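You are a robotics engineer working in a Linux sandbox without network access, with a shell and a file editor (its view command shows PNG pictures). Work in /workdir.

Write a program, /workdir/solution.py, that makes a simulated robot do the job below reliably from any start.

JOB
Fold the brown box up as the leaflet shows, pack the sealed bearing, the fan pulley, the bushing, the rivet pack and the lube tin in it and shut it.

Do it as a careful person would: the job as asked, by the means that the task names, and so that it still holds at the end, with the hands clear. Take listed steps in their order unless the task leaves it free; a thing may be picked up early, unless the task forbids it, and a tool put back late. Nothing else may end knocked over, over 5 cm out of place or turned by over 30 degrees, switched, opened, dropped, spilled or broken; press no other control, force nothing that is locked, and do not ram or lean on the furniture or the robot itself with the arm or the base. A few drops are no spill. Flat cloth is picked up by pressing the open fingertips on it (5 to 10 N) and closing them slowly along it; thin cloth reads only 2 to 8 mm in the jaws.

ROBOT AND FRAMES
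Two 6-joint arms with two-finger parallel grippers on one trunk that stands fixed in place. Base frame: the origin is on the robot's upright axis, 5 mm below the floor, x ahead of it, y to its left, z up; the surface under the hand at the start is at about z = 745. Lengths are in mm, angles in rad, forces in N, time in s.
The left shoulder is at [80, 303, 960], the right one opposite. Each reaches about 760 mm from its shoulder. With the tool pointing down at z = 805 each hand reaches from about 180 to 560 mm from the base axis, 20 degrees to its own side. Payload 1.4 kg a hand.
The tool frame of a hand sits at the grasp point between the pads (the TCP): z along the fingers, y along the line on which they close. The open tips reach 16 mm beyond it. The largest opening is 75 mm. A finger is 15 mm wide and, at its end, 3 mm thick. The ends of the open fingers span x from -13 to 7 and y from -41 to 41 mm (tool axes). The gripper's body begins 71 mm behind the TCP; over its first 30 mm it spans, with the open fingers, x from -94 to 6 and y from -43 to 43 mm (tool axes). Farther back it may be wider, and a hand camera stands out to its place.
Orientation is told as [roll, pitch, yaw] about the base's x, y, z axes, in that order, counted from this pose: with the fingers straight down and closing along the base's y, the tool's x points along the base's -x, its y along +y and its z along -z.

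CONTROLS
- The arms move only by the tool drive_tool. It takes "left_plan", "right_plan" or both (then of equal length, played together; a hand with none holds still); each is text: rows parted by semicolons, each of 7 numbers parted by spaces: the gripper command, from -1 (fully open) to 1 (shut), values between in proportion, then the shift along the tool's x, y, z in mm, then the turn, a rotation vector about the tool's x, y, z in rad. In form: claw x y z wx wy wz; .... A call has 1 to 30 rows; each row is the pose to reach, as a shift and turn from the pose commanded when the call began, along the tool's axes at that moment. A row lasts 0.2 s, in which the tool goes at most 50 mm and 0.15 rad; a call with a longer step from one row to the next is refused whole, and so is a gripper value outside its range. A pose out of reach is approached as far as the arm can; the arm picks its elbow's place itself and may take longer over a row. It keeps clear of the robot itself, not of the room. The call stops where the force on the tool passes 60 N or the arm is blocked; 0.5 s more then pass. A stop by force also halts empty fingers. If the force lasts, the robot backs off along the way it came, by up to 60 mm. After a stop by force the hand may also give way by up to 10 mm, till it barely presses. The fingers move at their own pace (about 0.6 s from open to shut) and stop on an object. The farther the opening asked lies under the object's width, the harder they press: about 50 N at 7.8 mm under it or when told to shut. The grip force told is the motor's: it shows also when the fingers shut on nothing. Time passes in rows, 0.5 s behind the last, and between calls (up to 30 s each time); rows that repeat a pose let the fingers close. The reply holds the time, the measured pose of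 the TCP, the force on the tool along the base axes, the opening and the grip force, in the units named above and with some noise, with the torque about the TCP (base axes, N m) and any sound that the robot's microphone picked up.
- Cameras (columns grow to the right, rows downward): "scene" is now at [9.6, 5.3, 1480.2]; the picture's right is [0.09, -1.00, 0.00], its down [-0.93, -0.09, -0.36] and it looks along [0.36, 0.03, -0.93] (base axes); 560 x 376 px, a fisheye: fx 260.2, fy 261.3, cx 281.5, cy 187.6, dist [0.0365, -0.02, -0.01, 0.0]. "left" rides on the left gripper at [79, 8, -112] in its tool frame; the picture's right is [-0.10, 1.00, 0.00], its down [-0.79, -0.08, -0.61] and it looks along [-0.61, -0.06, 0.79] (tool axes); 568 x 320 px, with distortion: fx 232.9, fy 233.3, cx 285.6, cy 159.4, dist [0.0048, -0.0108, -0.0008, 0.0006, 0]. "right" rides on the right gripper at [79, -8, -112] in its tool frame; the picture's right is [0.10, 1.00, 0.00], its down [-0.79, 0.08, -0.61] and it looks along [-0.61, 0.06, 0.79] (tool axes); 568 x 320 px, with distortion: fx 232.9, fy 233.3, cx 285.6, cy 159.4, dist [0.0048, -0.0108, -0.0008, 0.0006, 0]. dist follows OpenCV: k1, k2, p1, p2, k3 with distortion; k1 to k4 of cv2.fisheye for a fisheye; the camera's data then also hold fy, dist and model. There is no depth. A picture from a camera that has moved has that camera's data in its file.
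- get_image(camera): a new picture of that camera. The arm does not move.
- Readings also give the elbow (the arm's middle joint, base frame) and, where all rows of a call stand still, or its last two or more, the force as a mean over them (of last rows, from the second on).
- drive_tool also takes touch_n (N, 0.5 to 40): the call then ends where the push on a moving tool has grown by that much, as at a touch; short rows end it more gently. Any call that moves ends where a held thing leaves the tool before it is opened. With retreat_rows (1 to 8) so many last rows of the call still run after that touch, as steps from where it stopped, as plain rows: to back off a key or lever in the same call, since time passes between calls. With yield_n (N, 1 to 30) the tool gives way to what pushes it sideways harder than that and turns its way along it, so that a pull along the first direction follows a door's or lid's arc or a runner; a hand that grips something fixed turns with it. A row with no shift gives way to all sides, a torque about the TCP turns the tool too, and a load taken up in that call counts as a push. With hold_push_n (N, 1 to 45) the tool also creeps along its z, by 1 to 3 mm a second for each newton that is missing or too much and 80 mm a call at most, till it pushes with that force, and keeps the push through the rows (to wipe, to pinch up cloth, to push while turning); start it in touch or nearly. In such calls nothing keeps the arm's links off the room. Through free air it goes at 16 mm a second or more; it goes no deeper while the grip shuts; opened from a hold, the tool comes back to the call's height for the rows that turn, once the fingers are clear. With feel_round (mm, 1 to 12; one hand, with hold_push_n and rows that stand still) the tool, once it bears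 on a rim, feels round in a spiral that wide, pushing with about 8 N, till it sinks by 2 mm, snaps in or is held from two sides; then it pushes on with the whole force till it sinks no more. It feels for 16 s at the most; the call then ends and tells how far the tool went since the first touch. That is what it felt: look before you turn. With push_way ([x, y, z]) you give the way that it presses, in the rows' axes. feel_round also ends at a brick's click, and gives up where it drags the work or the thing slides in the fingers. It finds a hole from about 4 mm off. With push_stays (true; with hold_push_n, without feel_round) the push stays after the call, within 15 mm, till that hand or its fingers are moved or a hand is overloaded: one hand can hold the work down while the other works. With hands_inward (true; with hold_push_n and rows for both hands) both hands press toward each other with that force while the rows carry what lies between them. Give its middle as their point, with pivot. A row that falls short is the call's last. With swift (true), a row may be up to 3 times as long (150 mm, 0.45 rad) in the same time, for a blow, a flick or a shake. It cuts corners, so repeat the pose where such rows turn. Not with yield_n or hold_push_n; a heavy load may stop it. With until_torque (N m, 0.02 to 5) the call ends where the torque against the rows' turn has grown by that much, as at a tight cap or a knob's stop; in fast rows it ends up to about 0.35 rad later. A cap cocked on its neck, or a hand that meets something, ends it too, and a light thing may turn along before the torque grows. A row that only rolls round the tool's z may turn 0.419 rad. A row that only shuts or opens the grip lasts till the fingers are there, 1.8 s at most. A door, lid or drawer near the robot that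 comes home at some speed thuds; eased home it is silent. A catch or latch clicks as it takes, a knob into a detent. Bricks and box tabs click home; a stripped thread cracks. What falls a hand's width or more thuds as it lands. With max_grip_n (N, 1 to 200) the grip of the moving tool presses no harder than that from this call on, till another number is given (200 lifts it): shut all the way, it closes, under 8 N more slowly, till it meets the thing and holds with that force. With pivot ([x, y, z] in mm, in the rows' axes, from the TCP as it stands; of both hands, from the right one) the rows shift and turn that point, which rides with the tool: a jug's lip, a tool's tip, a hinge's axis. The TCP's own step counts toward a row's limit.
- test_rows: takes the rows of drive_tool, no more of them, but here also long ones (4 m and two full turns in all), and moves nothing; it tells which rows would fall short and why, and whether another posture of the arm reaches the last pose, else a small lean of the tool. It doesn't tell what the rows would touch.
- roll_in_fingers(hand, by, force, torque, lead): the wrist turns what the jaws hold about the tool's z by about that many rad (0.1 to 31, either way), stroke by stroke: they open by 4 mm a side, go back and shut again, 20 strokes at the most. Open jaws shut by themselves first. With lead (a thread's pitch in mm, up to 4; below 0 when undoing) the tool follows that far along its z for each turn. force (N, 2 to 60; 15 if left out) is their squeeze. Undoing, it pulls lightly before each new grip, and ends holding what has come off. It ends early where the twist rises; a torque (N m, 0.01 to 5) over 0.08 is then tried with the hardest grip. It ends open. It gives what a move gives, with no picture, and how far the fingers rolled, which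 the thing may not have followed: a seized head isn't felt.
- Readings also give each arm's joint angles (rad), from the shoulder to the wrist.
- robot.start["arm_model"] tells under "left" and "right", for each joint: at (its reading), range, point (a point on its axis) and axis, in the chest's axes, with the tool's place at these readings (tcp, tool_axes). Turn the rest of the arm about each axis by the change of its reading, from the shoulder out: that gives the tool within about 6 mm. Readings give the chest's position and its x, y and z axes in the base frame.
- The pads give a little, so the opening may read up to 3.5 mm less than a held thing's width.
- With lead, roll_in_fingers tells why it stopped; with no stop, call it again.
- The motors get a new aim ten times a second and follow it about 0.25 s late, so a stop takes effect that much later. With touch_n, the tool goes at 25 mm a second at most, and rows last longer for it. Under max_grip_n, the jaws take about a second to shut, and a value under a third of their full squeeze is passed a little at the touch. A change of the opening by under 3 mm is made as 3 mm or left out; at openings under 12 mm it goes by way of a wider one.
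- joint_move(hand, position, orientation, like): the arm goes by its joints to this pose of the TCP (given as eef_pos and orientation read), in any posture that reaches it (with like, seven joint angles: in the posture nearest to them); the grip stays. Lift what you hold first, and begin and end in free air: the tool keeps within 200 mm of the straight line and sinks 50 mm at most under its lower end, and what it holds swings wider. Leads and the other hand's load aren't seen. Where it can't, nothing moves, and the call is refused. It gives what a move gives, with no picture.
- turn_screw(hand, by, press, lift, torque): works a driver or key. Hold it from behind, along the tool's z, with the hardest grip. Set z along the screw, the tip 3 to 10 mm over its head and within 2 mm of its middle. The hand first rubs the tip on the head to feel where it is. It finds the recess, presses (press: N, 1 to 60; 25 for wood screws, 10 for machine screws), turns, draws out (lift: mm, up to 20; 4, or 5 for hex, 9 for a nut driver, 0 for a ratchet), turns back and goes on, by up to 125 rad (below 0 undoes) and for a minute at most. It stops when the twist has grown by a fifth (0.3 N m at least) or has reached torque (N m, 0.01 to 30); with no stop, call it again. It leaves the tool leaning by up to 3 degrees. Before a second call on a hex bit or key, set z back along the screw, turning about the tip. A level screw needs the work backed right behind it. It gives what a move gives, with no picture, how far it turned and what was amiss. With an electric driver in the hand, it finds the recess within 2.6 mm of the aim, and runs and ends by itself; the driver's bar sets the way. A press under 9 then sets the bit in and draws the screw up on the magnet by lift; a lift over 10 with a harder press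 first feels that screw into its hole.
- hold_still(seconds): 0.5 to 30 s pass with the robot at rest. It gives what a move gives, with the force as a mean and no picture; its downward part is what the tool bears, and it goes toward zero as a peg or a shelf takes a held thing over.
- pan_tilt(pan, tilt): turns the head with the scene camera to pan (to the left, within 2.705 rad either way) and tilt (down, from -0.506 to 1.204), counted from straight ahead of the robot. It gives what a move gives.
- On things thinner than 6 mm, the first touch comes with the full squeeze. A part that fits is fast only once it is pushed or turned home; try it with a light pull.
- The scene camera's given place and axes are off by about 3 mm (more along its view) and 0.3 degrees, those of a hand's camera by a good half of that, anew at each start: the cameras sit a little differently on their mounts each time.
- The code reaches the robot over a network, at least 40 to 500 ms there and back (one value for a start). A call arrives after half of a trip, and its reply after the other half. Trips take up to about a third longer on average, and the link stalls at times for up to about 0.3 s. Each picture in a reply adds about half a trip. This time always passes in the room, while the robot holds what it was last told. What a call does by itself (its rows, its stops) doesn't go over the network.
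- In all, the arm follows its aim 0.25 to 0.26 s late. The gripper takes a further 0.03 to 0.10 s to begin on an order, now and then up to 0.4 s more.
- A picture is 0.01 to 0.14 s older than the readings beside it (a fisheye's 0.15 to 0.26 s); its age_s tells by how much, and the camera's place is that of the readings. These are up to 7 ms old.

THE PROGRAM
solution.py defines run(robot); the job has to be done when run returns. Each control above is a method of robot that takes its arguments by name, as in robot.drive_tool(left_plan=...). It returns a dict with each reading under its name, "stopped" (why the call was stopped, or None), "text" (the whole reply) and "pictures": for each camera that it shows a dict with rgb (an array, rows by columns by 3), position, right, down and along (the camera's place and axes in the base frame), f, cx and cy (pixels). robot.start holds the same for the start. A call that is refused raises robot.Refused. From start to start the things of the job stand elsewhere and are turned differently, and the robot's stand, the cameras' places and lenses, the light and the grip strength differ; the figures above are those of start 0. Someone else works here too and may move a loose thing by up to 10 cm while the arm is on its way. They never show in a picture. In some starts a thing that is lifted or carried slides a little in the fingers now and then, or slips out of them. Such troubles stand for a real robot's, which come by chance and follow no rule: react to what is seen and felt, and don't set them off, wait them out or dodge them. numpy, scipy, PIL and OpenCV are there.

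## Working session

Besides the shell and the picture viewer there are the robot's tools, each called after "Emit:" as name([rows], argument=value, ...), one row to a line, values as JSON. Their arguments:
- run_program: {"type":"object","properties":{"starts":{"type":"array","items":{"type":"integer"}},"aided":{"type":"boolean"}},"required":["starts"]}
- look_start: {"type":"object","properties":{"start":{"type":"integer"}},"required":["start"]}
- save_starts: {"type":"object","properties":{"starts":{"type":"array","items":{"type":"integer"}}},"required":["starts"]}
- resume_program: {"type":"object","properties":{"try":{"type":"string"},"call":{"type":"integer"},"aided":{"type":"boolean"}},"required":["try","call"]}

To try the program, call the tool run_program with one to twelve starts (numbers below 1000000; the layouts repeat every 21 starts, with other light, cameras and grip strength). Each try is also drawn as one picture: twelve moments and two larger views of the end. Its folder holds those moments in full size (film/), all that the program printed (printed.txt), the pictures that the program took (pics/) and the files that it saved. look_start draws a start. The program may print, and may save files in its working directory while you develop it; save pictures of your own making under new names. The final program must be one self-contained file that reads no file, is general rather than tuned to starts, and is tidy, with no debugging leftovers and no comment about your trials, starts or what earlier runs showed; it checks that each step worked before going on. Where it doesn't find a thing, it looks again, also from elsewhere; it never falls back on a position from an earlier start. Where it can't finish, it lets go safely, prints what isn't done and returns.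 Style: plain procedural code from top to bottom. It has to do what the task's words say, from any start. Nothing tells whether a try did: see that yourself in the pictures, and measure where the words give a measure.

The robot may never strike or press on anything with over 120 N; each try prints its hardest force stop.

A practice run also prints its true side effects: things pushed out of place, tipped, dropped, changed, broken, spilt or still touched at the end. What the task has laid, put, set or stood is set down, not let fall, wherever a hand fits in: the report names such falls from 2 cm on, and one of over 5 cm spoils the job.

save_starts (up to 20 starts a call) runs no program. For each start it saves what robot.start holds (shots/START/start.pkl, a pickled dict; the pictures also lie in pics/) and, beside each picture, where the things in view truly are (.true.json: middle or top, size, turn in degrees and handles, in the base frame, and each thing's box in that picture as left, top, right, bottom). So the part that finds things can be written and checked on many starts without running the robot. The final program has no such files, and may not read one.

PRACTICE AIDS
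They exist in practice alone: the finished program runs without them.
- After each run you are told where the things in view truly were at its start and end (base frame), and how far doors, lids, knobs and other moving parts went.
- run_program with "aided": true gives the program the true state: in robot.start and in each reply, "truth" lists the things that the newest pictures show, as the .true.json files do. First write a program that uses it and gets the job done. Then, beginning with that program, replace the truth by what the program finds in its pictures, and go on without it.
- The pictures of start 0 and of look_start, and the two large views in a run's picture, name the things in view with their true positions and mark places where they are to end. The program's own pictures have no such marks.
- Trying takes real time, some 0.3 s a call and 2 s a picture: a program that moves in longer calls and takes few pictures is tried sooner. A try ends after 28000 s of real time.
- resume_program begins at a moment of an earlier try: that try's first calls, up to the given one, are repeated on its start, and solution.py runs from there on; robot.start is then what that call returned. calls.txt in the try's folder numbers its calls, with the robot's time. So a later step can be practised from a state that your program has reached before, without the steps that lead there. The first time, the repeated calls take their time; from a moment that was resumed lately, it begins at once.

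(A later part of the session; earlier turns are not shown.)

```bash
cd /workdir && cat src/a_base.py src/b_arm.py src/d_room.py
```

```text
"""Fold the spares box, pack the five parts into it and shut it.

Lengths are in mm, forces in N, angles in rad. The box frame has its origin in the middle of the
floor panel, y toward the lid and z up. Most geometry functions also take stacks of their arguments.
"""
import re
from itertools import product
from types import SimpleNamespace

import cv2
import numpy as np
from scipy.spatial.transform import Rotation

EX, EY, EZ = np.eye(3)
TOOL_DOWN = np.diag([-1.0, 1.0, -1.0])
DEG = np.pi / 180

world = SimpleNamespace()


class Failed(Exception):
    """A step could not be completed."""


# ---------------------------------------------------------------- geometry

def vec(*values):
    return np.array(values, float)


def norm(v):
    return np.sqrt(dot(v, v))


def dot(a, b):
    return (a * b).sum(-1)


def unit(v):
    return v / np.maximum(norm(v), 1e-9)[..., None]


def cross(a, b):
    return a[..., [1, 2, 0]] * b[..., [2, 0, 1]] - a[..., [2, 0, 1]] * b[..., [1, 2, 0]]


def apply(R, v):
    return (R @ v[..., None])[..., 0]


def inverse(R):
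    return np.swapaxes(R, -1, -2)


def blend(a, b, angle):
    """The direction that lies at this angle from a toward b."""
    return np.cos(angle)[..., None] * a + np.sin(angle)[..., None] * b


def rot(vector):
    angle = norm(vector)[..., None, None]
    K = cross(np.eye(3), unit(vector)[..., None, :])
    return np.eye(3) + np.sin(angle) * K + (1 - np.cos(angle)) * (K @ K)


def turn(axis, angle):
    return rot(axis * np.asarray(angle)[..., None])


def rotvec(R):
    return Rotation.from_matrix(R).as_rotvec()


def wrap(angle):
    return (angle + np.pi) % (2 * np.pi) - np.pi


# ---------------------------------------------------------------- arm model

JOINTS = [0, 1, 3, 4, 5, 6]
SHOULDER = vec(60, 300, 0)                              # the left one, from the chest
SHOULDER_OUT, UPPER_ARM, FOREARM, FOREARM_BEND, WRIST = 20, 264, 252.2, 0.2402, 74
WRIST_TO_TCP = vec(44, 0, 166.3)
LINK_MASS = vec(0.1, 1.4, 1.0, 0.45, 0.35, 0.9)
STIFFNESS = vec(80, 80, 80, 10, 10, 10)                 # N m per rad of command lead
FRICTION = vec(7, 5, 9, 13, 17, 12) * 1e-3              # lead that sets an unloaded joint moving
LOAD_FRICTION = vec(2, 2.4, 2.2, 12, 12, 12) * 1e-3     # more lead per N m of load
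LASH_TORQUE = vec(0.3, 0.3, 0.3, 0.1, 0.1, 0.1)
NO_FORCE = np.zeros(6)                                  # a force, and the tool point it acts at

# An arm's calibration: joint zeros, flex, backlash, shoulder shift and tilt, camera mount.
ZERO, FLEX, LASH, SHIFT, TILT, MOUNT = (slice(0, 6), slice(6, 12), slice(12, 18), slice(18, 21),
                                        slice(21, 24), slice(24, 30))
CAL_MEAN = np.r_[np.zeros(6), -1e-3 * vec(1, 1, 1, 5, 5, 5), np.full(6, -1e-3), np.zeros(12)]
CAL_SPREAD = np.r_[vec(20, 20, 20, 45, 45, 45) * 1e-3, vec(0.5, 0.5, 0.6, 3, 3, 3) * 1e-3,
                   np.full(6, 1e-3), 12, 10, 8, 0.015, 0.015, 1e-4, 1.8, 1.8, 2.0, np.full(3, 0.004)]


def make_arm(start, hand, first_index):
    side = 1 if hand == "left" else -1
    arm = SimpleNamespace(
        hand=hand, side=side, cal=slice(first_index, first_index + len(CAL_MEAN)),
        shoulder=np.array(start["chest position"]) + SHOULDER * [1, side, 1],
        limits=np.array(start["arm_model"][hand]["range"])[JOINTS],
        extra=np.zeros((2, 6)), gap=75.0, way=np.zeros(6), load=None)
    arm.limits[1, 0] = -0.58                            # farther back, the upper arm meets the trunk
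    read_arm(arm, start)
    arm.command = arm.q.copy()
    return arm


def chain(arm, q):
    """Nominal tool position and axes, joint points and joint axes."""
    q1, q2, q3, q4, q5, q6 = np.moveaxis(q, -1, 0)
    out, across = blend(EX, EY, -arm.side * q1), blend(EY, -EX, -arm.side * q1)
    shoulder = arm.shoulder + SHOULDER_OUT * out
    elbow = shoulder + UPPER_ARM * blend(EZ, out, q2)
    wrist = elbow + FOREARM * blend(EZ, out, q2 + q3 - FOREARM_BEND)
    ahead = blend(EZ, out, q2 + q3 + q4)
    under = cross(across, ahead)
    hand = wrist + WRIST * ahead
    z = blend(ahead, across, arm.side * (q5 - np.pi / 2))
    x = blend(under, cross(z, under), -arm.side * q6)
    R = np.stack([x, cross(z, x), z], -1)
    points = np.stack([arm.shoulder + 0 * out, shoulder, elbow, wrist, hand - 58 * under, hand], -2)
    axes = np.stack([0 * out - arm.side * EZ, across, across, across, -arm.side * under,
                     -arm.side * z], -2)
    return hand + R @ WRIST_TO_TCP, R, points, axes


def solve_joints(arm, p, R):
    """Nominal inverse kinematics; a pose beyond the reach gives an elbow bent the wrong way."""
    hand = p - R @ WRIST_TO_TCP - arm.shoulder
    heading = np.arctan2(hand[..., 1], hand[..., 0])
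    out, across = blend(EX, EY, heading), blend(EY, -EX, heading)
    x, z = R[..., 0], R[..., 2]
    slope = np.pi - np.arctan2(dot(z, out), -z[..., 2])
    ahead = blend(EZ, out, slope)
    under = cross(across, ahead)
    wrist = hand - WRIST * ahead - SHOULDER_OUT * out
    cosine = (dot(wrist, wrist) - UPPER_ARM ** 2 - FOREARM ** 2) / (2 * UPPER_ARM * FOREARM)
    bend = np.arccos(np.clip(cosine, -1, 1)) - np.maximum(cosine - 1, 0)
    q2 = np.arctan2(dot(wrist, out), wrist[..., 2]) \
        - np.arctan2(FOREARM * np.sin(bend), UPPER_ARM + FOREARM * np.cos(bend))
    q3 = bend + FOREARM_BEND
    return np.stack([-arm.side * heading, q2, q3, slope - q2 - q3,
                     np.pi / 2 + arm.side * np.arcsin(np.clip(dot(z, across), -1, 1)),
                     -arm.side * np.arctan2(dot(x, cross(z, under)), dot(x, under))], -1)


def joint_loads(arm, q, force=NO_FORCE):
    """Motor torques that bear the arm's weight, and those that exert a force at the fingertips."""
    p, R, points, axes = chain(arm, q)
    centres = (points[..., [1, 1, 2, 5, 5, 5], :] + points[..., [1, 2, 3, 5, 5, 5], :]) / 2
    centres[..., 5, :] += R @ vec(12, 0, 45)
    outer = np.triu(np.ones((6, 6))) * LINK_MASS
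    weight = 9.81e-3 * cross(axes, outer @ centres - outer.sum(1)[:, None] * points)[..., 2]
    contact = (p + apply(R, force[..., 3:]))[..., None, :]
    return weight, 1e-3 * dot(cross(axes, contact - points), force[..., None, :3])


def strain(arm, q, push):
    """How near a push comes to the command lead at which the robot takes the arm for blocked."""
    lead = push / STIFFNESS
    return np.maximum(np.abs(lead).max(-1) / 0.29, norm(chain(arm, q + lead)[0] - chain(arm, q)[0]) / 160)


def joint_error(cal, torque):
    """True minus read joint angles."""
    return cal[..., ZERO] + cal[..., FLEX] * torque + cal[..., LASH] * np.tanh(torque / LASH_TORQUE)


def true_chain(arm, q, cal=None):
    """Tool position, tool axes and joint points in the room, for true joint angles."""
    cal = world.x[arm.cal] if cal is None else cal
    p, R, points, _ = chain(arm, q)
    tilt, origin = rot(cal[..., TILT]), arm.shoulder + cal[..., SHIFT]
    return (apply(tilt, p - arm.shoulder) + origin, tilt @ R,
            (points - arm.shoulder) @ inverse(tilt) + origin[..., None, :])


def true_joints_for(arm, p, R):
    cal = world.x[arm.cal]
    back = rot(-cal[TILT])
    return solve_joints(arm, apply(back, p - cal[SHIFT] - arm.shoulder) + arm.shoulder, back @ R)


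def motor_torque(arm):
    return joint_loads(arm, arm.q)[0] + STIFFNESS * (arm.command - arm.q)


def true_joints(arm):
    return arm.q + joint_error(world.x[arm.cal], motor_torque(arm))


def tool_pose(arm):
    return true_chain(arm, true_joints(arm))[:2]


def tool_point(arm, point):
    p, R = tool_pose(arm)
    return p + R @ point


def read_arm(arm, reply):
    arm.read_p = np.array(reply[arm.hand + "_eef_pos"])
    arm.read_R = Rotation.from_euler("xyz", reply[arm.hand + "_orientation"]).as_matrix() @ TOOL_DOWN
    arm.q = solve_joints(arm, arm.read_p, arm.read_R)
    arm.read_gap = reply[arm.hand + "_finger_gap"]
    arm.read_grip = reply[arm.hand + "_grip_force"]
    arm.read_force, arm.read_torque = (vec(*reply[arm.hand + key]) for key in ("_contact_force", "_wrist_torque"))


# ---------------------------------------------------------------- clearance

# Balls that cover a finger (y counted from its pad) and the rest of a hand, in the tool frame.
FINGER_BALLS = vec((1, 2, 11, 5), (1, 5, -8, 6), (-20, 5, -10, 6), (-2, 9, -32, 9), (-22, 9, -32, 9),
                   (-44, 9, -35, 9), (-6, 17, -60, 13), (-44, 17, -60, 13), (-80, 17, -66, 13))
HAND_BALLS = vec(*[(x, y, -89, 20) for x in (-13, -44, -75) for y in (-24, 24)],
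                 (-44, 0, -122, 35), (12, 0, -125, 18), (48, 0, -125, 14), (88, 0, -120, 26))
LINK_BALLS = [(5, 5, 0, 38), (4, 4, 0, 38), (3, 4, 0.5, 40), (3, 3, 0, 42), (2, 3, 0.75, 48), (2, 3, 0.5, 55),
              (2, 3, 0.25, 55), (2, 2, 0, 55), (1, 2, 0.6, 50)]
FINGER_COUNT = 2 * len(FINGER_BALLS)
BALL_RADII = np.r_[FINGER_BALLS[:, 3], FINGER_BALLS[:, 3], HAND_BALLS[:, 3], vec(*LINK_BALLS)[:, 3]]
# The robot keeps its two arms' commanded poses about this far apart; it does not count the cameras.
GUARD_RADII = BALL_RADII + np.r_[np.full(FINGER_COUNT + 8, 8), -80, -80, 10, 0, 0, 10, 25, 30, 30, 25, 10]


def block(centre, half, R=np.eye(3), pad=0.0):
    return np.r_[centre, half, pad, R.ravel()]


PLINTH = block((0, 0, 820), (160, 410, 73))
BODY_BLOCKS = [block((0, 0, 700), (160, 422, 193), pad=8), block((0, 0, 1200), (60, 70, 400), pad=20)]


def arm_balls(arm, q, gap, cal=None):
    p, R, points = true_chain(arm, q, cal)
    finger = FINGER_BALLS[:, :3] + EY * (gap + 0 * q[..., 0])[..., None, None] / 2
    hand = np.concatenate([finger, finger * [1, -1, 1], 0 * finger[..., :1, :] + HAND_BALLS[:, :3]], -2)
    links = np.stack([points[..., a, :] * (1 - t) + points[..., b, :] * t for a, b, t, _ in LINK_BALLS], -2)
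    return np.concatenate([hand @ inverse(R) + p[..., None, :], links], -2)


def card_blocks(but=(), pad=0.0):
    blocks = []
    for name, (shift, R) in panel_frames(world.x).items():
        outline = world.x[SIZE] * PANELS[name].outline
        low, high = outline.min(0), outline.max(0)
        if name not in but:
            blocks.append(block(shift + R @ (low + high) / 2, (high - low + CARD * EZ) / 2, R, pad))
    return blocks


def flat_panels():
    return [name for name, (_, R) in panel_frames(world.x).items() if R[2, 2] > 0.99]


def table_height():
    return world.x[BOX][2] - CARD / 2


def table_block():
    return block((0, 0, table_height() - 200), (2000, 2000, 200))


def off_table(points):
    """How far these points are beyond the table's edge; negative if they are over the table."""
    return (np.abs((points - world.table[:3]) @ world.table[7:].reshape(3, 3)) - world.table[3:6])[..., :2].max(-1)


def part_blocks(*but):
    """Blocks for the parts; a round one takes three."""
    return [block(part.centre, part.size / 2 * shape, turn(EZ, part.yaw + angle * DEG))
            for part in world.parts.values() if part.name not in but
            for shape, angle in ([(1, 0)] if part.size[0] > part.size[1] else
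                                 product([(0.93, 0.53, 1)], (0, 60, 120)))]


def fixed_blocks():
    return BODY_BLOCKS + world.leaflet + world.walls


def other(arm):
    return world.arms[arm is world.arms[0]]


def arm_blocks(arm, q=None, margin=15):
    balls = arm_balls(arm, true_joints(arm) if q is None else q, arm.gap)
    return [block(centre, (0, 0, 0), pad=radius + margin) for centre, radius in zip(balls, BALL_RADII)]


def guard_blocks(arm, q, gap, force):
    balls = arm_balls(arm, q + joint_loads(arm, q, force)[1] / STIFFNESS, gap)
    return [block(centre, (0, 0, 0), pad=radius) for centre, radius in zip(balls, GUARD_RADII)]


def distance(points, blocks):
    """How far each point is from the nearest block."""
    nearest = np.full(points.shape[:-1], 1e4)
    for item in blocks:
        over = np.abs((points - item[:3]) @ item[7:].reshape(3, 3)) - item[3:6]
        outside = np.maximum(over, 0)
        depth = np.minimum(np.maximum(np.maximum(over[..., 0], over[..., 1]), over[..., 2]), 0)
        nearest = np.minimum(nearest, np.sqrt(np.einsum("...i,...i", outside, outside)) + depth - item[6])
    return nearest


def clearance(arm, q, gap, blocks, touched=()):
    """The least room around an arm. Its fingers may meet the touched blocks."""
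    balls = arm_balls(arm, q, gap)
    as_read = arm_balls(arm, q - world.x[arm.cal][ZERO], gap, 0 * CAL_MEAN)
    room = np.minimum(distance(balls, blocks), distance(as_read, BODY_BLOCKS))
    room[..., FINGER_COUNT:] = np.minimum(room[..., FINGER_COUNT:],
                                          distance(balls[..., FINGER_COUNT:, :], touched))
    return (room - BALL_RADII).min(-1)


def joint_margin(arm, q):
    """The least angle left to a joint's stop; 150 mm of spare reach count as one rad."""
    read = q - world.x[arm.cal][ZERO]
    low = np.maximum(arm.limits[:, 0], [-2, -2, 0, -2, 0.15, -3])
    high = np.minimum(arm.limits[:, 1], [2, 3, 3, 2, np.pi - 0.15, 3])
    bend = q[..., 2] - FOREARM_BEND
    spare = (UPPER_ARM + FOREARM) * bend * np.abs(bend) / 8
    return np.minimum(np.minimum(read - low, high - read).min(-1), spare / 150)


def stack(paths):
    """Paths of equal length as arrays of positions, axes, gaps and forces."""
    return [np.array([[point[k] for point in path] for path in paths], float) for k in range(4)]


def joint_ease(arm, q):
    """From 1 up, these paths keep well off the joints' stops; under 0, they are unusable."""
    jumps = np.abs(np.diff(q, axis=-2)).max((-1, -2), initial=0) > 2.2
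    return np.where(jumps, -1, (joint_margin(arm, q).min(-1) - 0.05) / 0.2)


def rate(arm, keys, costs, blocks, touched, guarded, keep=60):
    """Rate stacked key poses by their room at the joints and around the arm; under 0 is unusable."""
    p, R, gap, force = keys
    q = true_joints_for(arm, p, R)
    ease = joint_ease(arm, q)
    rating = np.full(ease.shape, -1.0)
    order = np.argsort(costs - np.minimum(ease, 1), kind="stable")
    order = order[ease[order] > 0]
    for first in range(0, len(order), keep):
        some = order[first:first + keep]
        if rating.max() >= min(ease[some[0]], 1) - costs[some[0]] + 2:
            break
        push = joint_loads(arm, q[some], force[some])[1]
        aim = q[some] + push / STIFFNESS
        worst = np.minimum.reduce([
            np.interp(strain(arm, q[some], push).max(-1), (1, 1.22, 1.55, 2), (1, 0.12, 0, -1)),
            ease[some], (joint_margin(arm, aim).min(-1) - 0.04) / 0.15,
            (clearance(arm, q[some], gap[some], blocks, touched).min(-1) - 2) / 20,
            clearance(arm, aim, gap[some], BODY_BLOCKS).min(-1) / 10,
            np.where(force[some, :, 2] < -10, -off_table(p[some]) / 30 - 1.2, 1).min(-1)])
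        apart = (distance(arm_balls(arm, aim, gap[some]), guarded) - GUARD_RADII).min((-1, -2))
        merit = np.minimum(worst, 1) + np.minimum(apart / 40 - 1, 0) - costs[some]
        rating[some] = np.where(worst > 0, np.maximum(merit + 2, 0.01), -1)
    return rating


def ranked(options, keys_of, cost_of, arms=None, blocks=(), touched=None, guarded=(), count=1):
    """Each arm's best (rating, arm, option) for a motion whose key poses depend on the option."""
    keys, costs = stack([keys_of(*option) for option in options]), vec(*[cost_of(*o) for o in options])
    touched = (card_blocks() if touched is None else touched) + [table_block()]
    found = []
    for arm in arms or world.arms:
        rating = rate(arm, keys, costs, fixed_blocks() + list(blocks), touched, guarded)
        found += [(rating[k], arm, options[k]) for k in np.argsort(-rating)[:count] if rating[k] > 0]
    return sorted(found, key=lambda item: -item[0])


def choose(what, *arguments, **options):
    found = ranked(*arguments, **options)
    if not found:
        raise Failed("no arm has room to " + what)
    log("choose", what, found[0][1].hand[0], [v if isinstance(v, str) else round(float(v), 1) for v in found[0][2]], round(found[0][0] - 2, 2))  # DEV
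    return found[0][1:]
```

```bash
cd /workdir && cat src/e_move.py src/g_look.py
```

```text
# ---------------------------------------------------------------- motion

REST_JOINTS = vec(-0.15, -0.45, 2.25, 1.25, np.pi / 2, 0)


def call(name, **arguments):
    reply = getattr(world.robot, name)(**arguments)
    if "left_eef_pos" in reply:
        for arm in world.arms:
            read_arm(arm, reply)
    world.clicks += str(reply.get("heard")).count("click")
    world.last = reply  # DEV
    note_truth(reply)  # DEV
    [log("HEARD", line) for line in reply["text"].split("\n") if re.search("sound|hear|click|thud", line)]  # DEV
    return reply


def friction_lead(arm, load, way):
    """How far the command has to run ahead for each joint to move the given way."""
    learnt = np.where(way > 0, arm.extra[0], arm.extra[1])
    return way * (FRICTION + LOAD_FRICTION * np.abs(load)) + learnt


def plan_commands(arm, joints, gaps, forces):
    """Joint commands that allow for friction, sag and the force to be exerted."""
    weight, push = joint_loads(arm, joints, forces)
    push = push / np.maximum(strain(arm, joints, push), 1)[:, None]
    at, way, run, ways = true_joints(arm), arm.way, np.zeros(6), []
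    for q, rising in zip(joints, np.diff(norm(push), prepend=np.inf) > 0.5):
        moving = np.abs(q - at) > 0.0015
        run = np.where(moving, np.where(np.sign(q - at) == way, run, 0) + np.abs(q - at), run)
        way = np.where(moving, np.sign(q - at), 0 if rising else way)
        at = np.where(moving, q, at)
        ways.append(way)
    lead = friction_lead(arm, weight + push, np.array(ways)) + push / STIFFNESS
    read = joints - joint_error(world.x[arm.cal], weight + STIFFNESS * lead)
    low = np.maximum(arm.limits[:, 0] + 0.01, [-3, -3, FOREARM_BEND + 0.1, -3, 0, -3])
    commands = np.c_[np.clip(read + lead, low, arm.limits[:, 1] - 0.01), gaps]
    return SimpleNamespace(commands=commands, way=way, run=run, read=read[-1])


def send_rows(arms, commands, **options):
    """Play joint commands (rows by arms by 7) in one call; returns how many of them were played."""
    plans = {}
    for k, arm in enumerate(arms):
        (p0, R0), (p, R) = chain(arm, arm.command)[:2], chain(arm, commands[:, k, :6])[:2]
        rows = np.c_[np.clip(1 - commands[:, k, 6] / 37.5, -1, 1), (p - p0) @ R0, rotvec(R0.T @ R)]
        plans[arm.hand + "_plan"] = ";".join(" ".join("%.5f" % v for v in row) for row in rows)
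    reply = call("drive_tool", **plans, **options)
    why = reply["stopped"] or " ".join(reply[key] for key in reply if "out of reach" in key)
    row = re.search(r"row (\d+)", why)
    played = min(int(row[1]), len(commands)) if row else len(commands)
    for k, arm in enumerate(arms):
        arm.command, arm.gap = commands[played - 1, k, :6], commands[played - 1, k, 6]
        arm.in_step &= not why
    why and log("CUT", why)  # DEV
    if reply["stopped"] or re.search(r"short by \d\d", why):
        recover(arms, reply["stopped"])
    return played if reply["stopped"] else len(commands)


def wait(seconds):
    stopped = call("hold_still", seconds=seconds)["stopped"]
    if stopped:
        recover(world.arms, stopped)


def recover(arms, stopped):
    """Take up the commands again after a call fell short. A stop resets both arms; only a lost touch is harmless."""
    call("hold_still", seconds=1)
    for arm in world.arms if stopped else arms:
        recover_command(arm)
    if stopped and ("left the tool" not in stopped or any(arm.load for arm in arms)):
        raise Failed("a move was cut short: " + stopped)


def recover_command(arm):
    """After a stop, work out the pose that the robot now aims at from the force that it reads."""
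    p, _, points, axes = chain(arm, arm.q)
    torque = 1e-3 * cross(axes, p - points) @ arm.read_force + axes @ arm.read_torque
    arm.command, arm.in_step = arm.q - torque / STIFFNESS, False
    arm.aim = here(arm)


def send_commands(arms, commands, **options):
    """Play joint commands, with as many rows between them and in as many calls as it takes."""
    while len(commands):
        knots = np.concatenate([[[np.r_[arm.command, arm.gap] for arm in arms]], commands])
        size = np.abs(np.diff(knots[..., :6], axis=0)).max((1, 2)) / 0.2
        for k, arm in enumerate(arms):
            p, R = chain(arm, knots[:, k, :6])[:2]
            size = np.maximum.reduce([size, norm(np.diff(p, axis=0)) / 47,
                                      norm(rotvec(inverse(R[:-1]) @ R[1:])) / 0.142])
        rows = np.concatenate([np.linspace(a, b, int(s) + 2)[1:] for a, b, s in zip(knots, knots[1:], size)])
        commands = rows[send_rows(arms, rows[:30], **options):]


def play_joints(tracks, hold=0, free=False, **options):
    """Follow (arm, joints, gaps, forces) tracks together. Free moves also teach the joint friction."""
    arms = [track[0] for track in tracks]
    plans = [plan_commands(*track) for track in tracks]
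    rows = np.arange(max(len(plan.commands) for plan in plans) + hold)
    send_commands(arms, np.stack([plan.commands.take(rows, 0, mode="clip") for plan in plans], 1), **options)
    for arm, plan in zip(arms, plans):
        arm.way = plan.way
        if free and arm.in_step:
            change = 0.4 * np.clip(plan.read - arm.q, -0.02, 0.02) * (plan.run > 0.03)
            arm.extra = arm.extra + [change * (plan.way > 0), change * (plan.way < 0)]


def track(arm, path):
    p, R, gaps, forces = (values[0] for values in stack([path]))
    joints = true_joints_for(arm, p, R)
    if joint_margin(arm, joints).min() < -0.2:
        raise Failed("a pose is out of the %s arm's reach" % arm.hand)
    return arm, joints, gaps, forces


def play(arm, path, **options):
    """Follow a path of (position, axes, gap, force) points, one every 0.2 s."""
    play_joints([track(arm, path)], **options)
    arm.aim = path[-1]


def place(point, R, tool, gap, force=np.zeros(3)):
    """The path point that has this point of the tool at that point of the room."""
    return point - R @ tool, R, gap, np.r_[force, tool]


def between(start, end, count):
    turning = rotvec(end[1] @ start[1].T)
    shares = np.arange(1, count + 1) / count
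    gaps = start[2] + (end[2] - start[2]) * shares
    gaps *= (gaps > 12) | (end[2] > 0)                  # the jaws skip small orders, so they are shut in one step
    return [(start[0] + (end[0] - start[0]) * t, rot(turning * t) @ start[1], gap, start[3] + (end[3] - start[3]) * t)
            for t, gap in zip(shares, gaps)]


def through(start, points, step):
    """A path from a start (left out) through the points, in steps of about this length."""
    path = [start]
    for end in points:
        last = path[-1]
        size = max(norm(end[0] - last[0]), 80 * norm(rotvec(end[1] @ last[1].T))) / step
        path += between(last, end, int(max(size, norm(end[3][:3] - last[3][:3]) / 9)) + 1)
    return path[1:]


def here(arm):
    return (*tool_pose(arm), arm.gap, NO_FORCE)


def lag(arm, point):
    """How far the tool's working spot is from where a path point has it."""
    return point[0] + point[1] @ point[3][3:] - tool_point(arm, point[3][3:])


def shifted(point, shift, gap=None):
    return point[0] + shift, point[1], point[2] if gap is None else gap, np.r_[0, 0, 0, point[3][3:]]


def move(arm, *points, step=15.0, **options):
    play(arm, through(arm.aim, points, step), **options)


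def grip(arm, gap, force):
    """Work the fingers alone; returns the opening that they come to."""
    rows = np.array([[np.r_[arm.command, gap]]] * 5)
    rows[0, 0, 5] -= 0.008 * (arm.way[5] or 1)          # a row that moves does not wait for the jaws
    send_rows([arm], rows, max_grip_n=force)
    arm.aim = (*arm.aim[:2], gap, arm.aim[3])
    return arm.read_gap


def joint_line(knots, step):
    return np.concatenate([np.linspace(a, b, int(np.abs(b - a).max() / step) + 2)[1:]
                           for a, b in zip(knots, knots[1:])])


def find_route(arm, start, goal, gap, blocks):
    """Joint-space corners of a clear route; near its ends it may pass as close as they lie."""
    ends = np.array([start, goal])
    room, tips = clearance(arm, ends, gap, blocks), true_chain(arm, ends)[0]

    def clear(a, b):
        q = joint_line([a, b], 0.04)
        away = norm(true_chain(arm, q)[0][:, None] - tips)
        wanted = np.minimum((np.minimum(room, 12) - 4 + 0.2 * away).min(1), 25)
        return (clearance(arm, q, gap, blocks) > wanted).all()

    if clear(start, goal):
        return [start, goal]
    lifts = [np.zeros(6), vec(0, -0.2, 0.05, 0.1, 0, 0), vec(0, -0.45, 0.15, 0.15, 0, 0)]
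    firsts, lasts = ([q for q in (np.clip(end + lift, *(arm.limits + [0.15, -0.15]).T) for lift in lifts)
                      if clear(end, q)] for end in ends)
    random = np.random.default_rng(0)
    for spread in (0, 0.2, 0.4, 0.7):
        vias = start + (goal - start) * random.uniform(0.2, 0.8, (60, 1)) \
            + spread * (random.normal(size=(60, 6)) - [0, 1.2, 0, 0, 0, 0])
        vias = vias[(joint_margin(arm, vias) > 0.1) & (clearance(arm, vias, gap, blocks) > 30)]
        middles = [[q] for q in sorted(vias, key=lambda q: norm(q - ends).sum())[:12]] if spread else [[]]
        for middle, first, last in product(middles, firsts, lasts):
            knots = [first] + middle + [last]
            if all(clear(a, b) for a, b in zip(knots, knots[1:])):
                return [start] + knots + [goal]
    raise Failed("the %s arm has no clear route" % arm.hand)


def travel_joints(arm, goal, gap=None):
    gap = arm.gap if gap is None else gap
    route = find_route(arm, true_joints(arm), goal, max(gap, arm.read_gap), everything_but(arm))
    joints = joint_line(route, 0.01)
    p, R = true_chain(arm, joints)[:2]
    steps = np.maximum.reduce([norm(np.diff(p, axis=0)) / 40, np.abs(np.diff(joints, axis=0)).max(1) / 0.16,
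                               norm(np.diff(R, axis=0).reshape(-1, 9)) / 0.17])
    rows = np.r_[np.nonzero(np.diff(np.floor(np.r_[0, np.cumsum(steps)] + 0.5)))[0], -1]
    play_joints([(arm, joints[rows], np.full(len(rows), gap), NO_FORCE)], hold=1, free=True)
    arm.aim = (p[-1], R[-1], gap, NO_FORCE)


def travel(arm, point):
    """Go to a point in free air by a clear route."""
    travel_joints(arm, true_joints_for(arm, *point[:2]), point[2])
    if not arm.in_step:
        take_control(arm)
        move(arm, shifted(point, 0), hold=1)


def at_rest(arm):
    return np.abs(true_joints(arm) - REST_JOINTS).max() < 0.15


def rest(arm):
    if not at_rest(arm):
        travel_joints(arm, REST_JOINTS)
    if not arm.in_step:
        take_control(arm)


def take_control(arm):
    """Make the robot's own idea of the commanded pose known, by commanding the present one."""
    p, R = arm.read_p + 5 * EZ, arm.read_R
    call("joint_move", hand=arm.hand, position=p.tolist(), like=np.insert(arm.q, 2, 0).tolist(),
         orientation=Rotation.from_matrix(R @ TOOL_DOWN).as_euler("xyz").tolist())
    arm.command, arm.in_step = solve_joints(arm, p, R), True
    arm.aim = here(arm)


# ---------------------------------------------------------------- looking

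CLOSE_VIEW = 480                # the distance up to which a hand camera tells the parts apart


def hand_axes(closing, pitch=0.0, down=-EZ):
    """Tool axes with the jaws along a direction and the body leaning toward the camera's side."""
    z = blend(down, -cross(closing, down), pitch)
    return np.stack([cross(closing, z), closing + 0 * z, z], -1)


def everything_but(arm, *parts):
    return fixed_blocks() + card_blocks() + part_blocks(*parts) + [table_block()] + arm_blocks(other(arm))


def viewpoints(arm, targets, low, high, room, reach=np.inf):
    """Postures in free air near some points, with the share of these that the hand camera sees."""
    random = np.random.default_rng(1)
    count = 1500
    p = random.choice(targets, count) + random.uniform([-90, -90, low], [90, 90, high], (count, 3))
    R = rot(random.uniform(-0.6, 0.6, (count, 3)) * [1, 1, 0]) \
        @ hand_axes(blend(EY, -EX, random.uniform(-2.2, 2.2, count)), np.full(count, 0.25))
    q = true_joints_for(arm, p, R)
    good = np.nonzero(joint_margin(arm, q) > 0.15)[0]
    good = good[clearance(arm, q[good], 75.0, everything_but(arm)) > room]
    local = ((targets - p[good, None]) @ R[good] - arm.camera[0]) @ arm.camera[1]
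    seen = (sample(arm.blind, lens(arm.optics, local), 1) == 0) & (local[..., 2] > 0.5 * norm(local))
    return q[good], (seen & (norm(local) < reach)).mean(1)


def calibrate(arm, count=8):
    """Find an arm's errors from views of the flat blank in postures as unlike as can be."""
    rim = (np.abs(EDGE_POINTS[:, 0]) > 130) | (np.abs(EDGE_POINTS[:, 1] - 80) > 270)
    targets = card_points(world.x, EDGE_POINTS[rim][::4], EDGE_PANEL[rim][::4])
    views, visited = [], []
    while len(views) < count:
        if len(visited) > 2 * count:
            raise Failed("the %s camera does not show the blank" % arm.hand)
        q, seen = viewpoints(arm, targets, 50, 170, 35 if len(views) > 1 else 75)
        if not len(q):
            break
        novelty = np.min([norm((q - before) * [2, 2, 1.5, 1, 1, 0.6]) for before in visited] or [1], 0)
        visited.append(q[np.argmax(novelty * np.minimum(seen, 0.4 if len(views) > 1 else 1))])
        travel_joints(arm, visited[-1], 75.0)
        view = take_view(arm)
        if fit_view(view):
            views.append(view)
    rest(arm)
    return views


def calibrate_arms():
    before = world.spread.copy()
    scene = take_view()
    fit_view(scene)
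    taken = [calibrate(arm) for arm in world.arms]
    world.spread = before
    fit_view(scene)
    for views in filter(None, taken):
        fit_fingertips(views)
        log("cal", [round(fit_view(view), 2) for view in views])  # DEV


# ---------------------------------------------------------------- following the box

def slab_points():
    """Points round both faces of each panel: place, step to the next point, panel number."""
    found = []
    for item, face in product(PANELS.values(), (-1.2, 1.2)):
        for a, b in zip(item.outline, np.roll(item.outline, -1, 0)):
            count = int(norm(b - a) / 16) + 1
            found += [np.r_[a + k / count * (b - a) + face * EZ, (b - a) / count, item.index] for k in range(count)]
    found = np.array(found)
    return found[:, :3], found[:, 3:6], found[:, 6].astype(int)


SLAB_POINTS, SLAB_STEPS, SLAB_PANEL = slab_points()


def add_evidence(view):
    """Give a view its votes for and against card, and its brightness gradient."""
    held = [block(tool_point(arm, PAD), arm.load.size / 2) for arm in world.arms if arm.load]
    usable = view.hidden + covered(view, part_blocks() + held) == 0
    votes, light = card_votes(view.warmth), cv2.GaussianBlur(np.log(view.colour.sum(-1) + 40), (0, 0), 0.7)
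    view.zoom, view.pose = 1 if view.arm else 2, camera_pose(view, world.x)
    view.votes = cv2.resize(np.where(view.over_table, votes, np.minimum(votes, 0)) * usable, None,
                            fx=view.zoom, fy=view.zoom)
    view.gradient = np.dstack(np.gradient(light)[::-1]) * usable[..., None]
    return view


def silhouette(view, points):
    """The pixels of a view's votes that the card covers."""
    local = (points - view.pose[0]) @ view.pose[1]
    ahead = local[:, 2] > 0.1 * norm(local)
    pixels = np.int32(16 * (view.zoom * (lens(view.picture, local[ahead]) + 0.5) - 0.5))
    mask = np.zeros(view.votes.shape, np.uint8)
    for corners in filter(len, np.split(pixels, np.nonzero(np.diff(SLAB_PANEL[ahead]))[0] + 1)):
        cv2.fillConvexPoly(mask, cv2.convexHull(corners), 1, shift=4)
    return mask


def support(views, states, names=()):
    """How well the views bear out each state, by the card's silhouette and by these panels' free edges."""
    points, scores = card_points(states, SLAB_POINTS, SLAB_PANEL), np.zeros(len(states))
    for view, k in product(views, range(len(states))):
        mask = silhouette(view, points[k])
        scores[k] += cv2.mean(view.votes, mask)[0] * cv2.countNonZero(mask)
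    for item in (PANELS[name] for name in names):
        free = (SLAB_PANEL == item.index) & ((SLAB_POINTS + SLAB_STEPS / 2 - item.hinge) @ item.outward > 1)
        ends = card_points(states, (SLAB_POINTS + SLAB_STEPS)[free], SLAB_PANEL[free])
        for view in views:
            a, b = project(view, points[:, free], view.pose), project(view, ends, view.pose)
            slope = dot(sample(view.gradient, np.linspace(a, b, 5)[1:]), unit(b - a)[..., ::-1] * [1, -1])
            strength = np.minimum(np.abs(slope) / 0.08, 1).mean(0) - 0.15 * (slope != 0).mean(0)
            scores += 2 * dot(strength, np.minimum(norm(b - a), 30))
    return scores


def fit_box(views):
    """Find the box's place and its doubtful angles; returns how well its outline then fits."""
    doubts, expected = world.doubts, world.x.copy()
    for name in ("front wall", "inner wall", "back wall"):
        if 5 * DEG < angle_of(name) < 75 * DEG:
            doubts.setdefault(name, 4 * DEG)                # these go on sinking under their load
    creases, spreads = [crease(name) for name in doubts], vec(*doubts.values())
    steps = np.eye(len(world.x))[POSE + creases] \
        * np.r_[1, 1, 0.4 * DEG, np.full(len(creases), DEG)][:, None]

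    def improve(changes):
        states = world.x + np.vstack([0 * world.x, changes])
        surprise = np.log1p(((states - expected)[:, creases] / spreads) ** 2).sum(1)
        best = np.argmax(support(views, states, doubts) - 50 * surprise - 3 * norm((states - expected)[:, BOX]))
        world.x = states[best]
        return best > 0

    def descend(moves, sizes):
        for size in sizes:
            while improve(size * np.vstack([moves, -moves])):
                pass

    loose = any(at_rest(arm) for arm in world.arms)         # else one hand keeps the box in its place
    descend(steps[:3], (12, 4, 1.5) * loose)
    for step, (name, spread) in zip(steps[3:], doubts.items()):
        changes = np.arange(-12 * spread, 12 * spread, 2.5 * DEG)
        changes = changes[np.abs(angle_of(name) + changes - 55 * DEG) < 65 * DEG] / DEG
        outward = hinge_frame(name)[2][:2] @ steps[:2]      # a shift of the box can pass for a change of the angle
        shares = (0, 0.15, 0.3, 0.45, 0.6) if loose and spread > 10 * DEG else [0]
        improve(np.vstack([np.outer(changes, step + share * outward) for share in shares]))
    descend(np.vstack([steps, np.diff(steps[3:], axis=0)]), (4, 1.5, 0.6))
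    found, world.x[POSE] = world.x[POSE], expected[POSE]
    move_box(found)
    world.doubts, agreeing, count = {}, 0, 1
    for view in views:
        mask = silhouette(view, card_points(world.x, SLAB_POINTS, SLAB_PANEL))
        votes = (view.votes * (2.0 * mask - 1))[cv2.morphologyEx(mask, cv2.MORPH_GRADIENT, np.ones((13, 13))) > 0]
        agreeing, count = agreeing + votes.sum(), count + np.abs(votes).sum()
    return agreeing / count


def doubt_all(spread=7 * DEG):
    fixed = FRONT + FRONT_EARS + WALLS[:2] if world.locked else []
    world.doubts = {name: spread for name in list(PANELS)[1:] if name not in fixed}


def go_back_to(state):
    move_box(state[POSE])
    world.x = state.copy()


def look(arm=None):
    """Bring the box's state up to date, with the head and one hand or with all three cameras."""
    views = [add_evidence(take_view(camera)) for camera in [None] + ([arm] if arm else world.arms)]
    expected, doubts = world.x.copy(), dict(world.doubts)
    quality = fit_box(views)
    if quality < 0.7:
        log("POOR %.2f" % quality)  # DEV
        first = world.x.copy()
        doubt_all(11 * DEG)
        better = fit_box(views)
        if better < quality + 0.04:
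            go_back_to(first)
        quality = max(quality, better)
    if quality < 0.55:                                      # something in a hand's view may pass for card
        log("POOR %.2f, head alone" % quality)  # DEV
        go_back_to(expected)
        world.doubts = doubts
        quality = fit_box(views[:1])
    compare(quality)  # DEV
    if quality < 0.5:
        raise Failed("the box does not look as it should")
    return views


def loose_parts():
    return [name for name in PARTS if name not in world.packed]


def missing_parts():
    return [name for name in PARTS if name not in world.parts]


def view_past(arm, swings):
    """The head's view with a resting arm swung aside by the first of these angles that there is room for."""
    postures = REST_JOINTS + np.outer(swings, np.eye(6)[0])
    for q in postures[clearance(arm, postures, 75.0, everything_but(arm)) > 30][:1]:
        travel_joints(arm, q)
    view = take_view()
    rest(arm)
    return view


def view_of(arm, spots):
    """A hand's view of as many of these spots on its side as it can take in."""
    near = spots[norm(spots - arm.shoulder) < np.minimum(norm(spots - other(arm).shoulder) + 50, 780)]
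    q, seen = viewpoints(arm, near, 130, 260, 40, CLOSE_VIEW) if len(near) else ([], [])
    if len(q):
        travel_joints(arm, q[seen.argmax()], 75.0)
    view = take_view(arm)
    rest(arm)
    return view


def search_parts():
    """Look for the missing parts with the head, then with the hands where it does not see the table."""
    missing, matches = missing_parts(), []
    spots = level_grid(vec(450, 0, table_height()), vec(360, 800), 40).reshape(-1, 3)
    spots = unseen = spots[(off_table(spots) < 1) & (distance(spots, card_blocks()) > 10)]
    for count, arm in enumerate([None] + 6 * world.arms if missing else []):
        view = view_of(arm, unseen) if count > 2 else view_past(arm, (-1.2, -0.8, -0.4)) if arm else take_view()
        matches += scan_table(view, missing)
        if len(best_set(matches)) == len(missing):
            break
        unseen = unseen[(sample(view.hidden + covered(view, card_blocks()), project(view, unseen), 1) > 0)
                        | (norm(unseen - view.position) > (CLOSE_VIEW if view.arm else np.inf))]
        unseen = spots if count == 4 else unseen
    note_parts(best_set(matches))
    if missing_parts():                 # a weak match will do, since a hand looks closely before it takes a part
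        note_parts(best_set(scan_table(take_view(), missing_parts(), 0.12)))
    if missing_parts():
        raise Failed("not found: " + ", ".join(missing_parts()))


def survey():
    """Find the blank, the table, the leaflet, the arms' errors and the parts."""
    for arm in world.arms:
        take_control(arm)
    for arm in world.arms:
        rest(arm)
    for pan in (-0.1, 0.5, -0.7):
        call("pan_tilt", pan=pan, tilt=1.08)
        views = [view_past(arm, [0.9]) for arm in world.arms]
        if find_blank(*room_map(views)):
            break
    else:
        raise Failed("not found: the flat box")
    find_furniture(*room_map(views))
    lid_side = np.sign(np.cos(world.x[POSE][2]))
    world.front_arm = world.arms[int(lid_side > 0)]
    world.work_pose = vec(435, -120 * lid_side, (90 - 93 * lid_side) * DEG)
    calibrate_arms()
    find_furniture(*room_map(views))
    search_parts()
```

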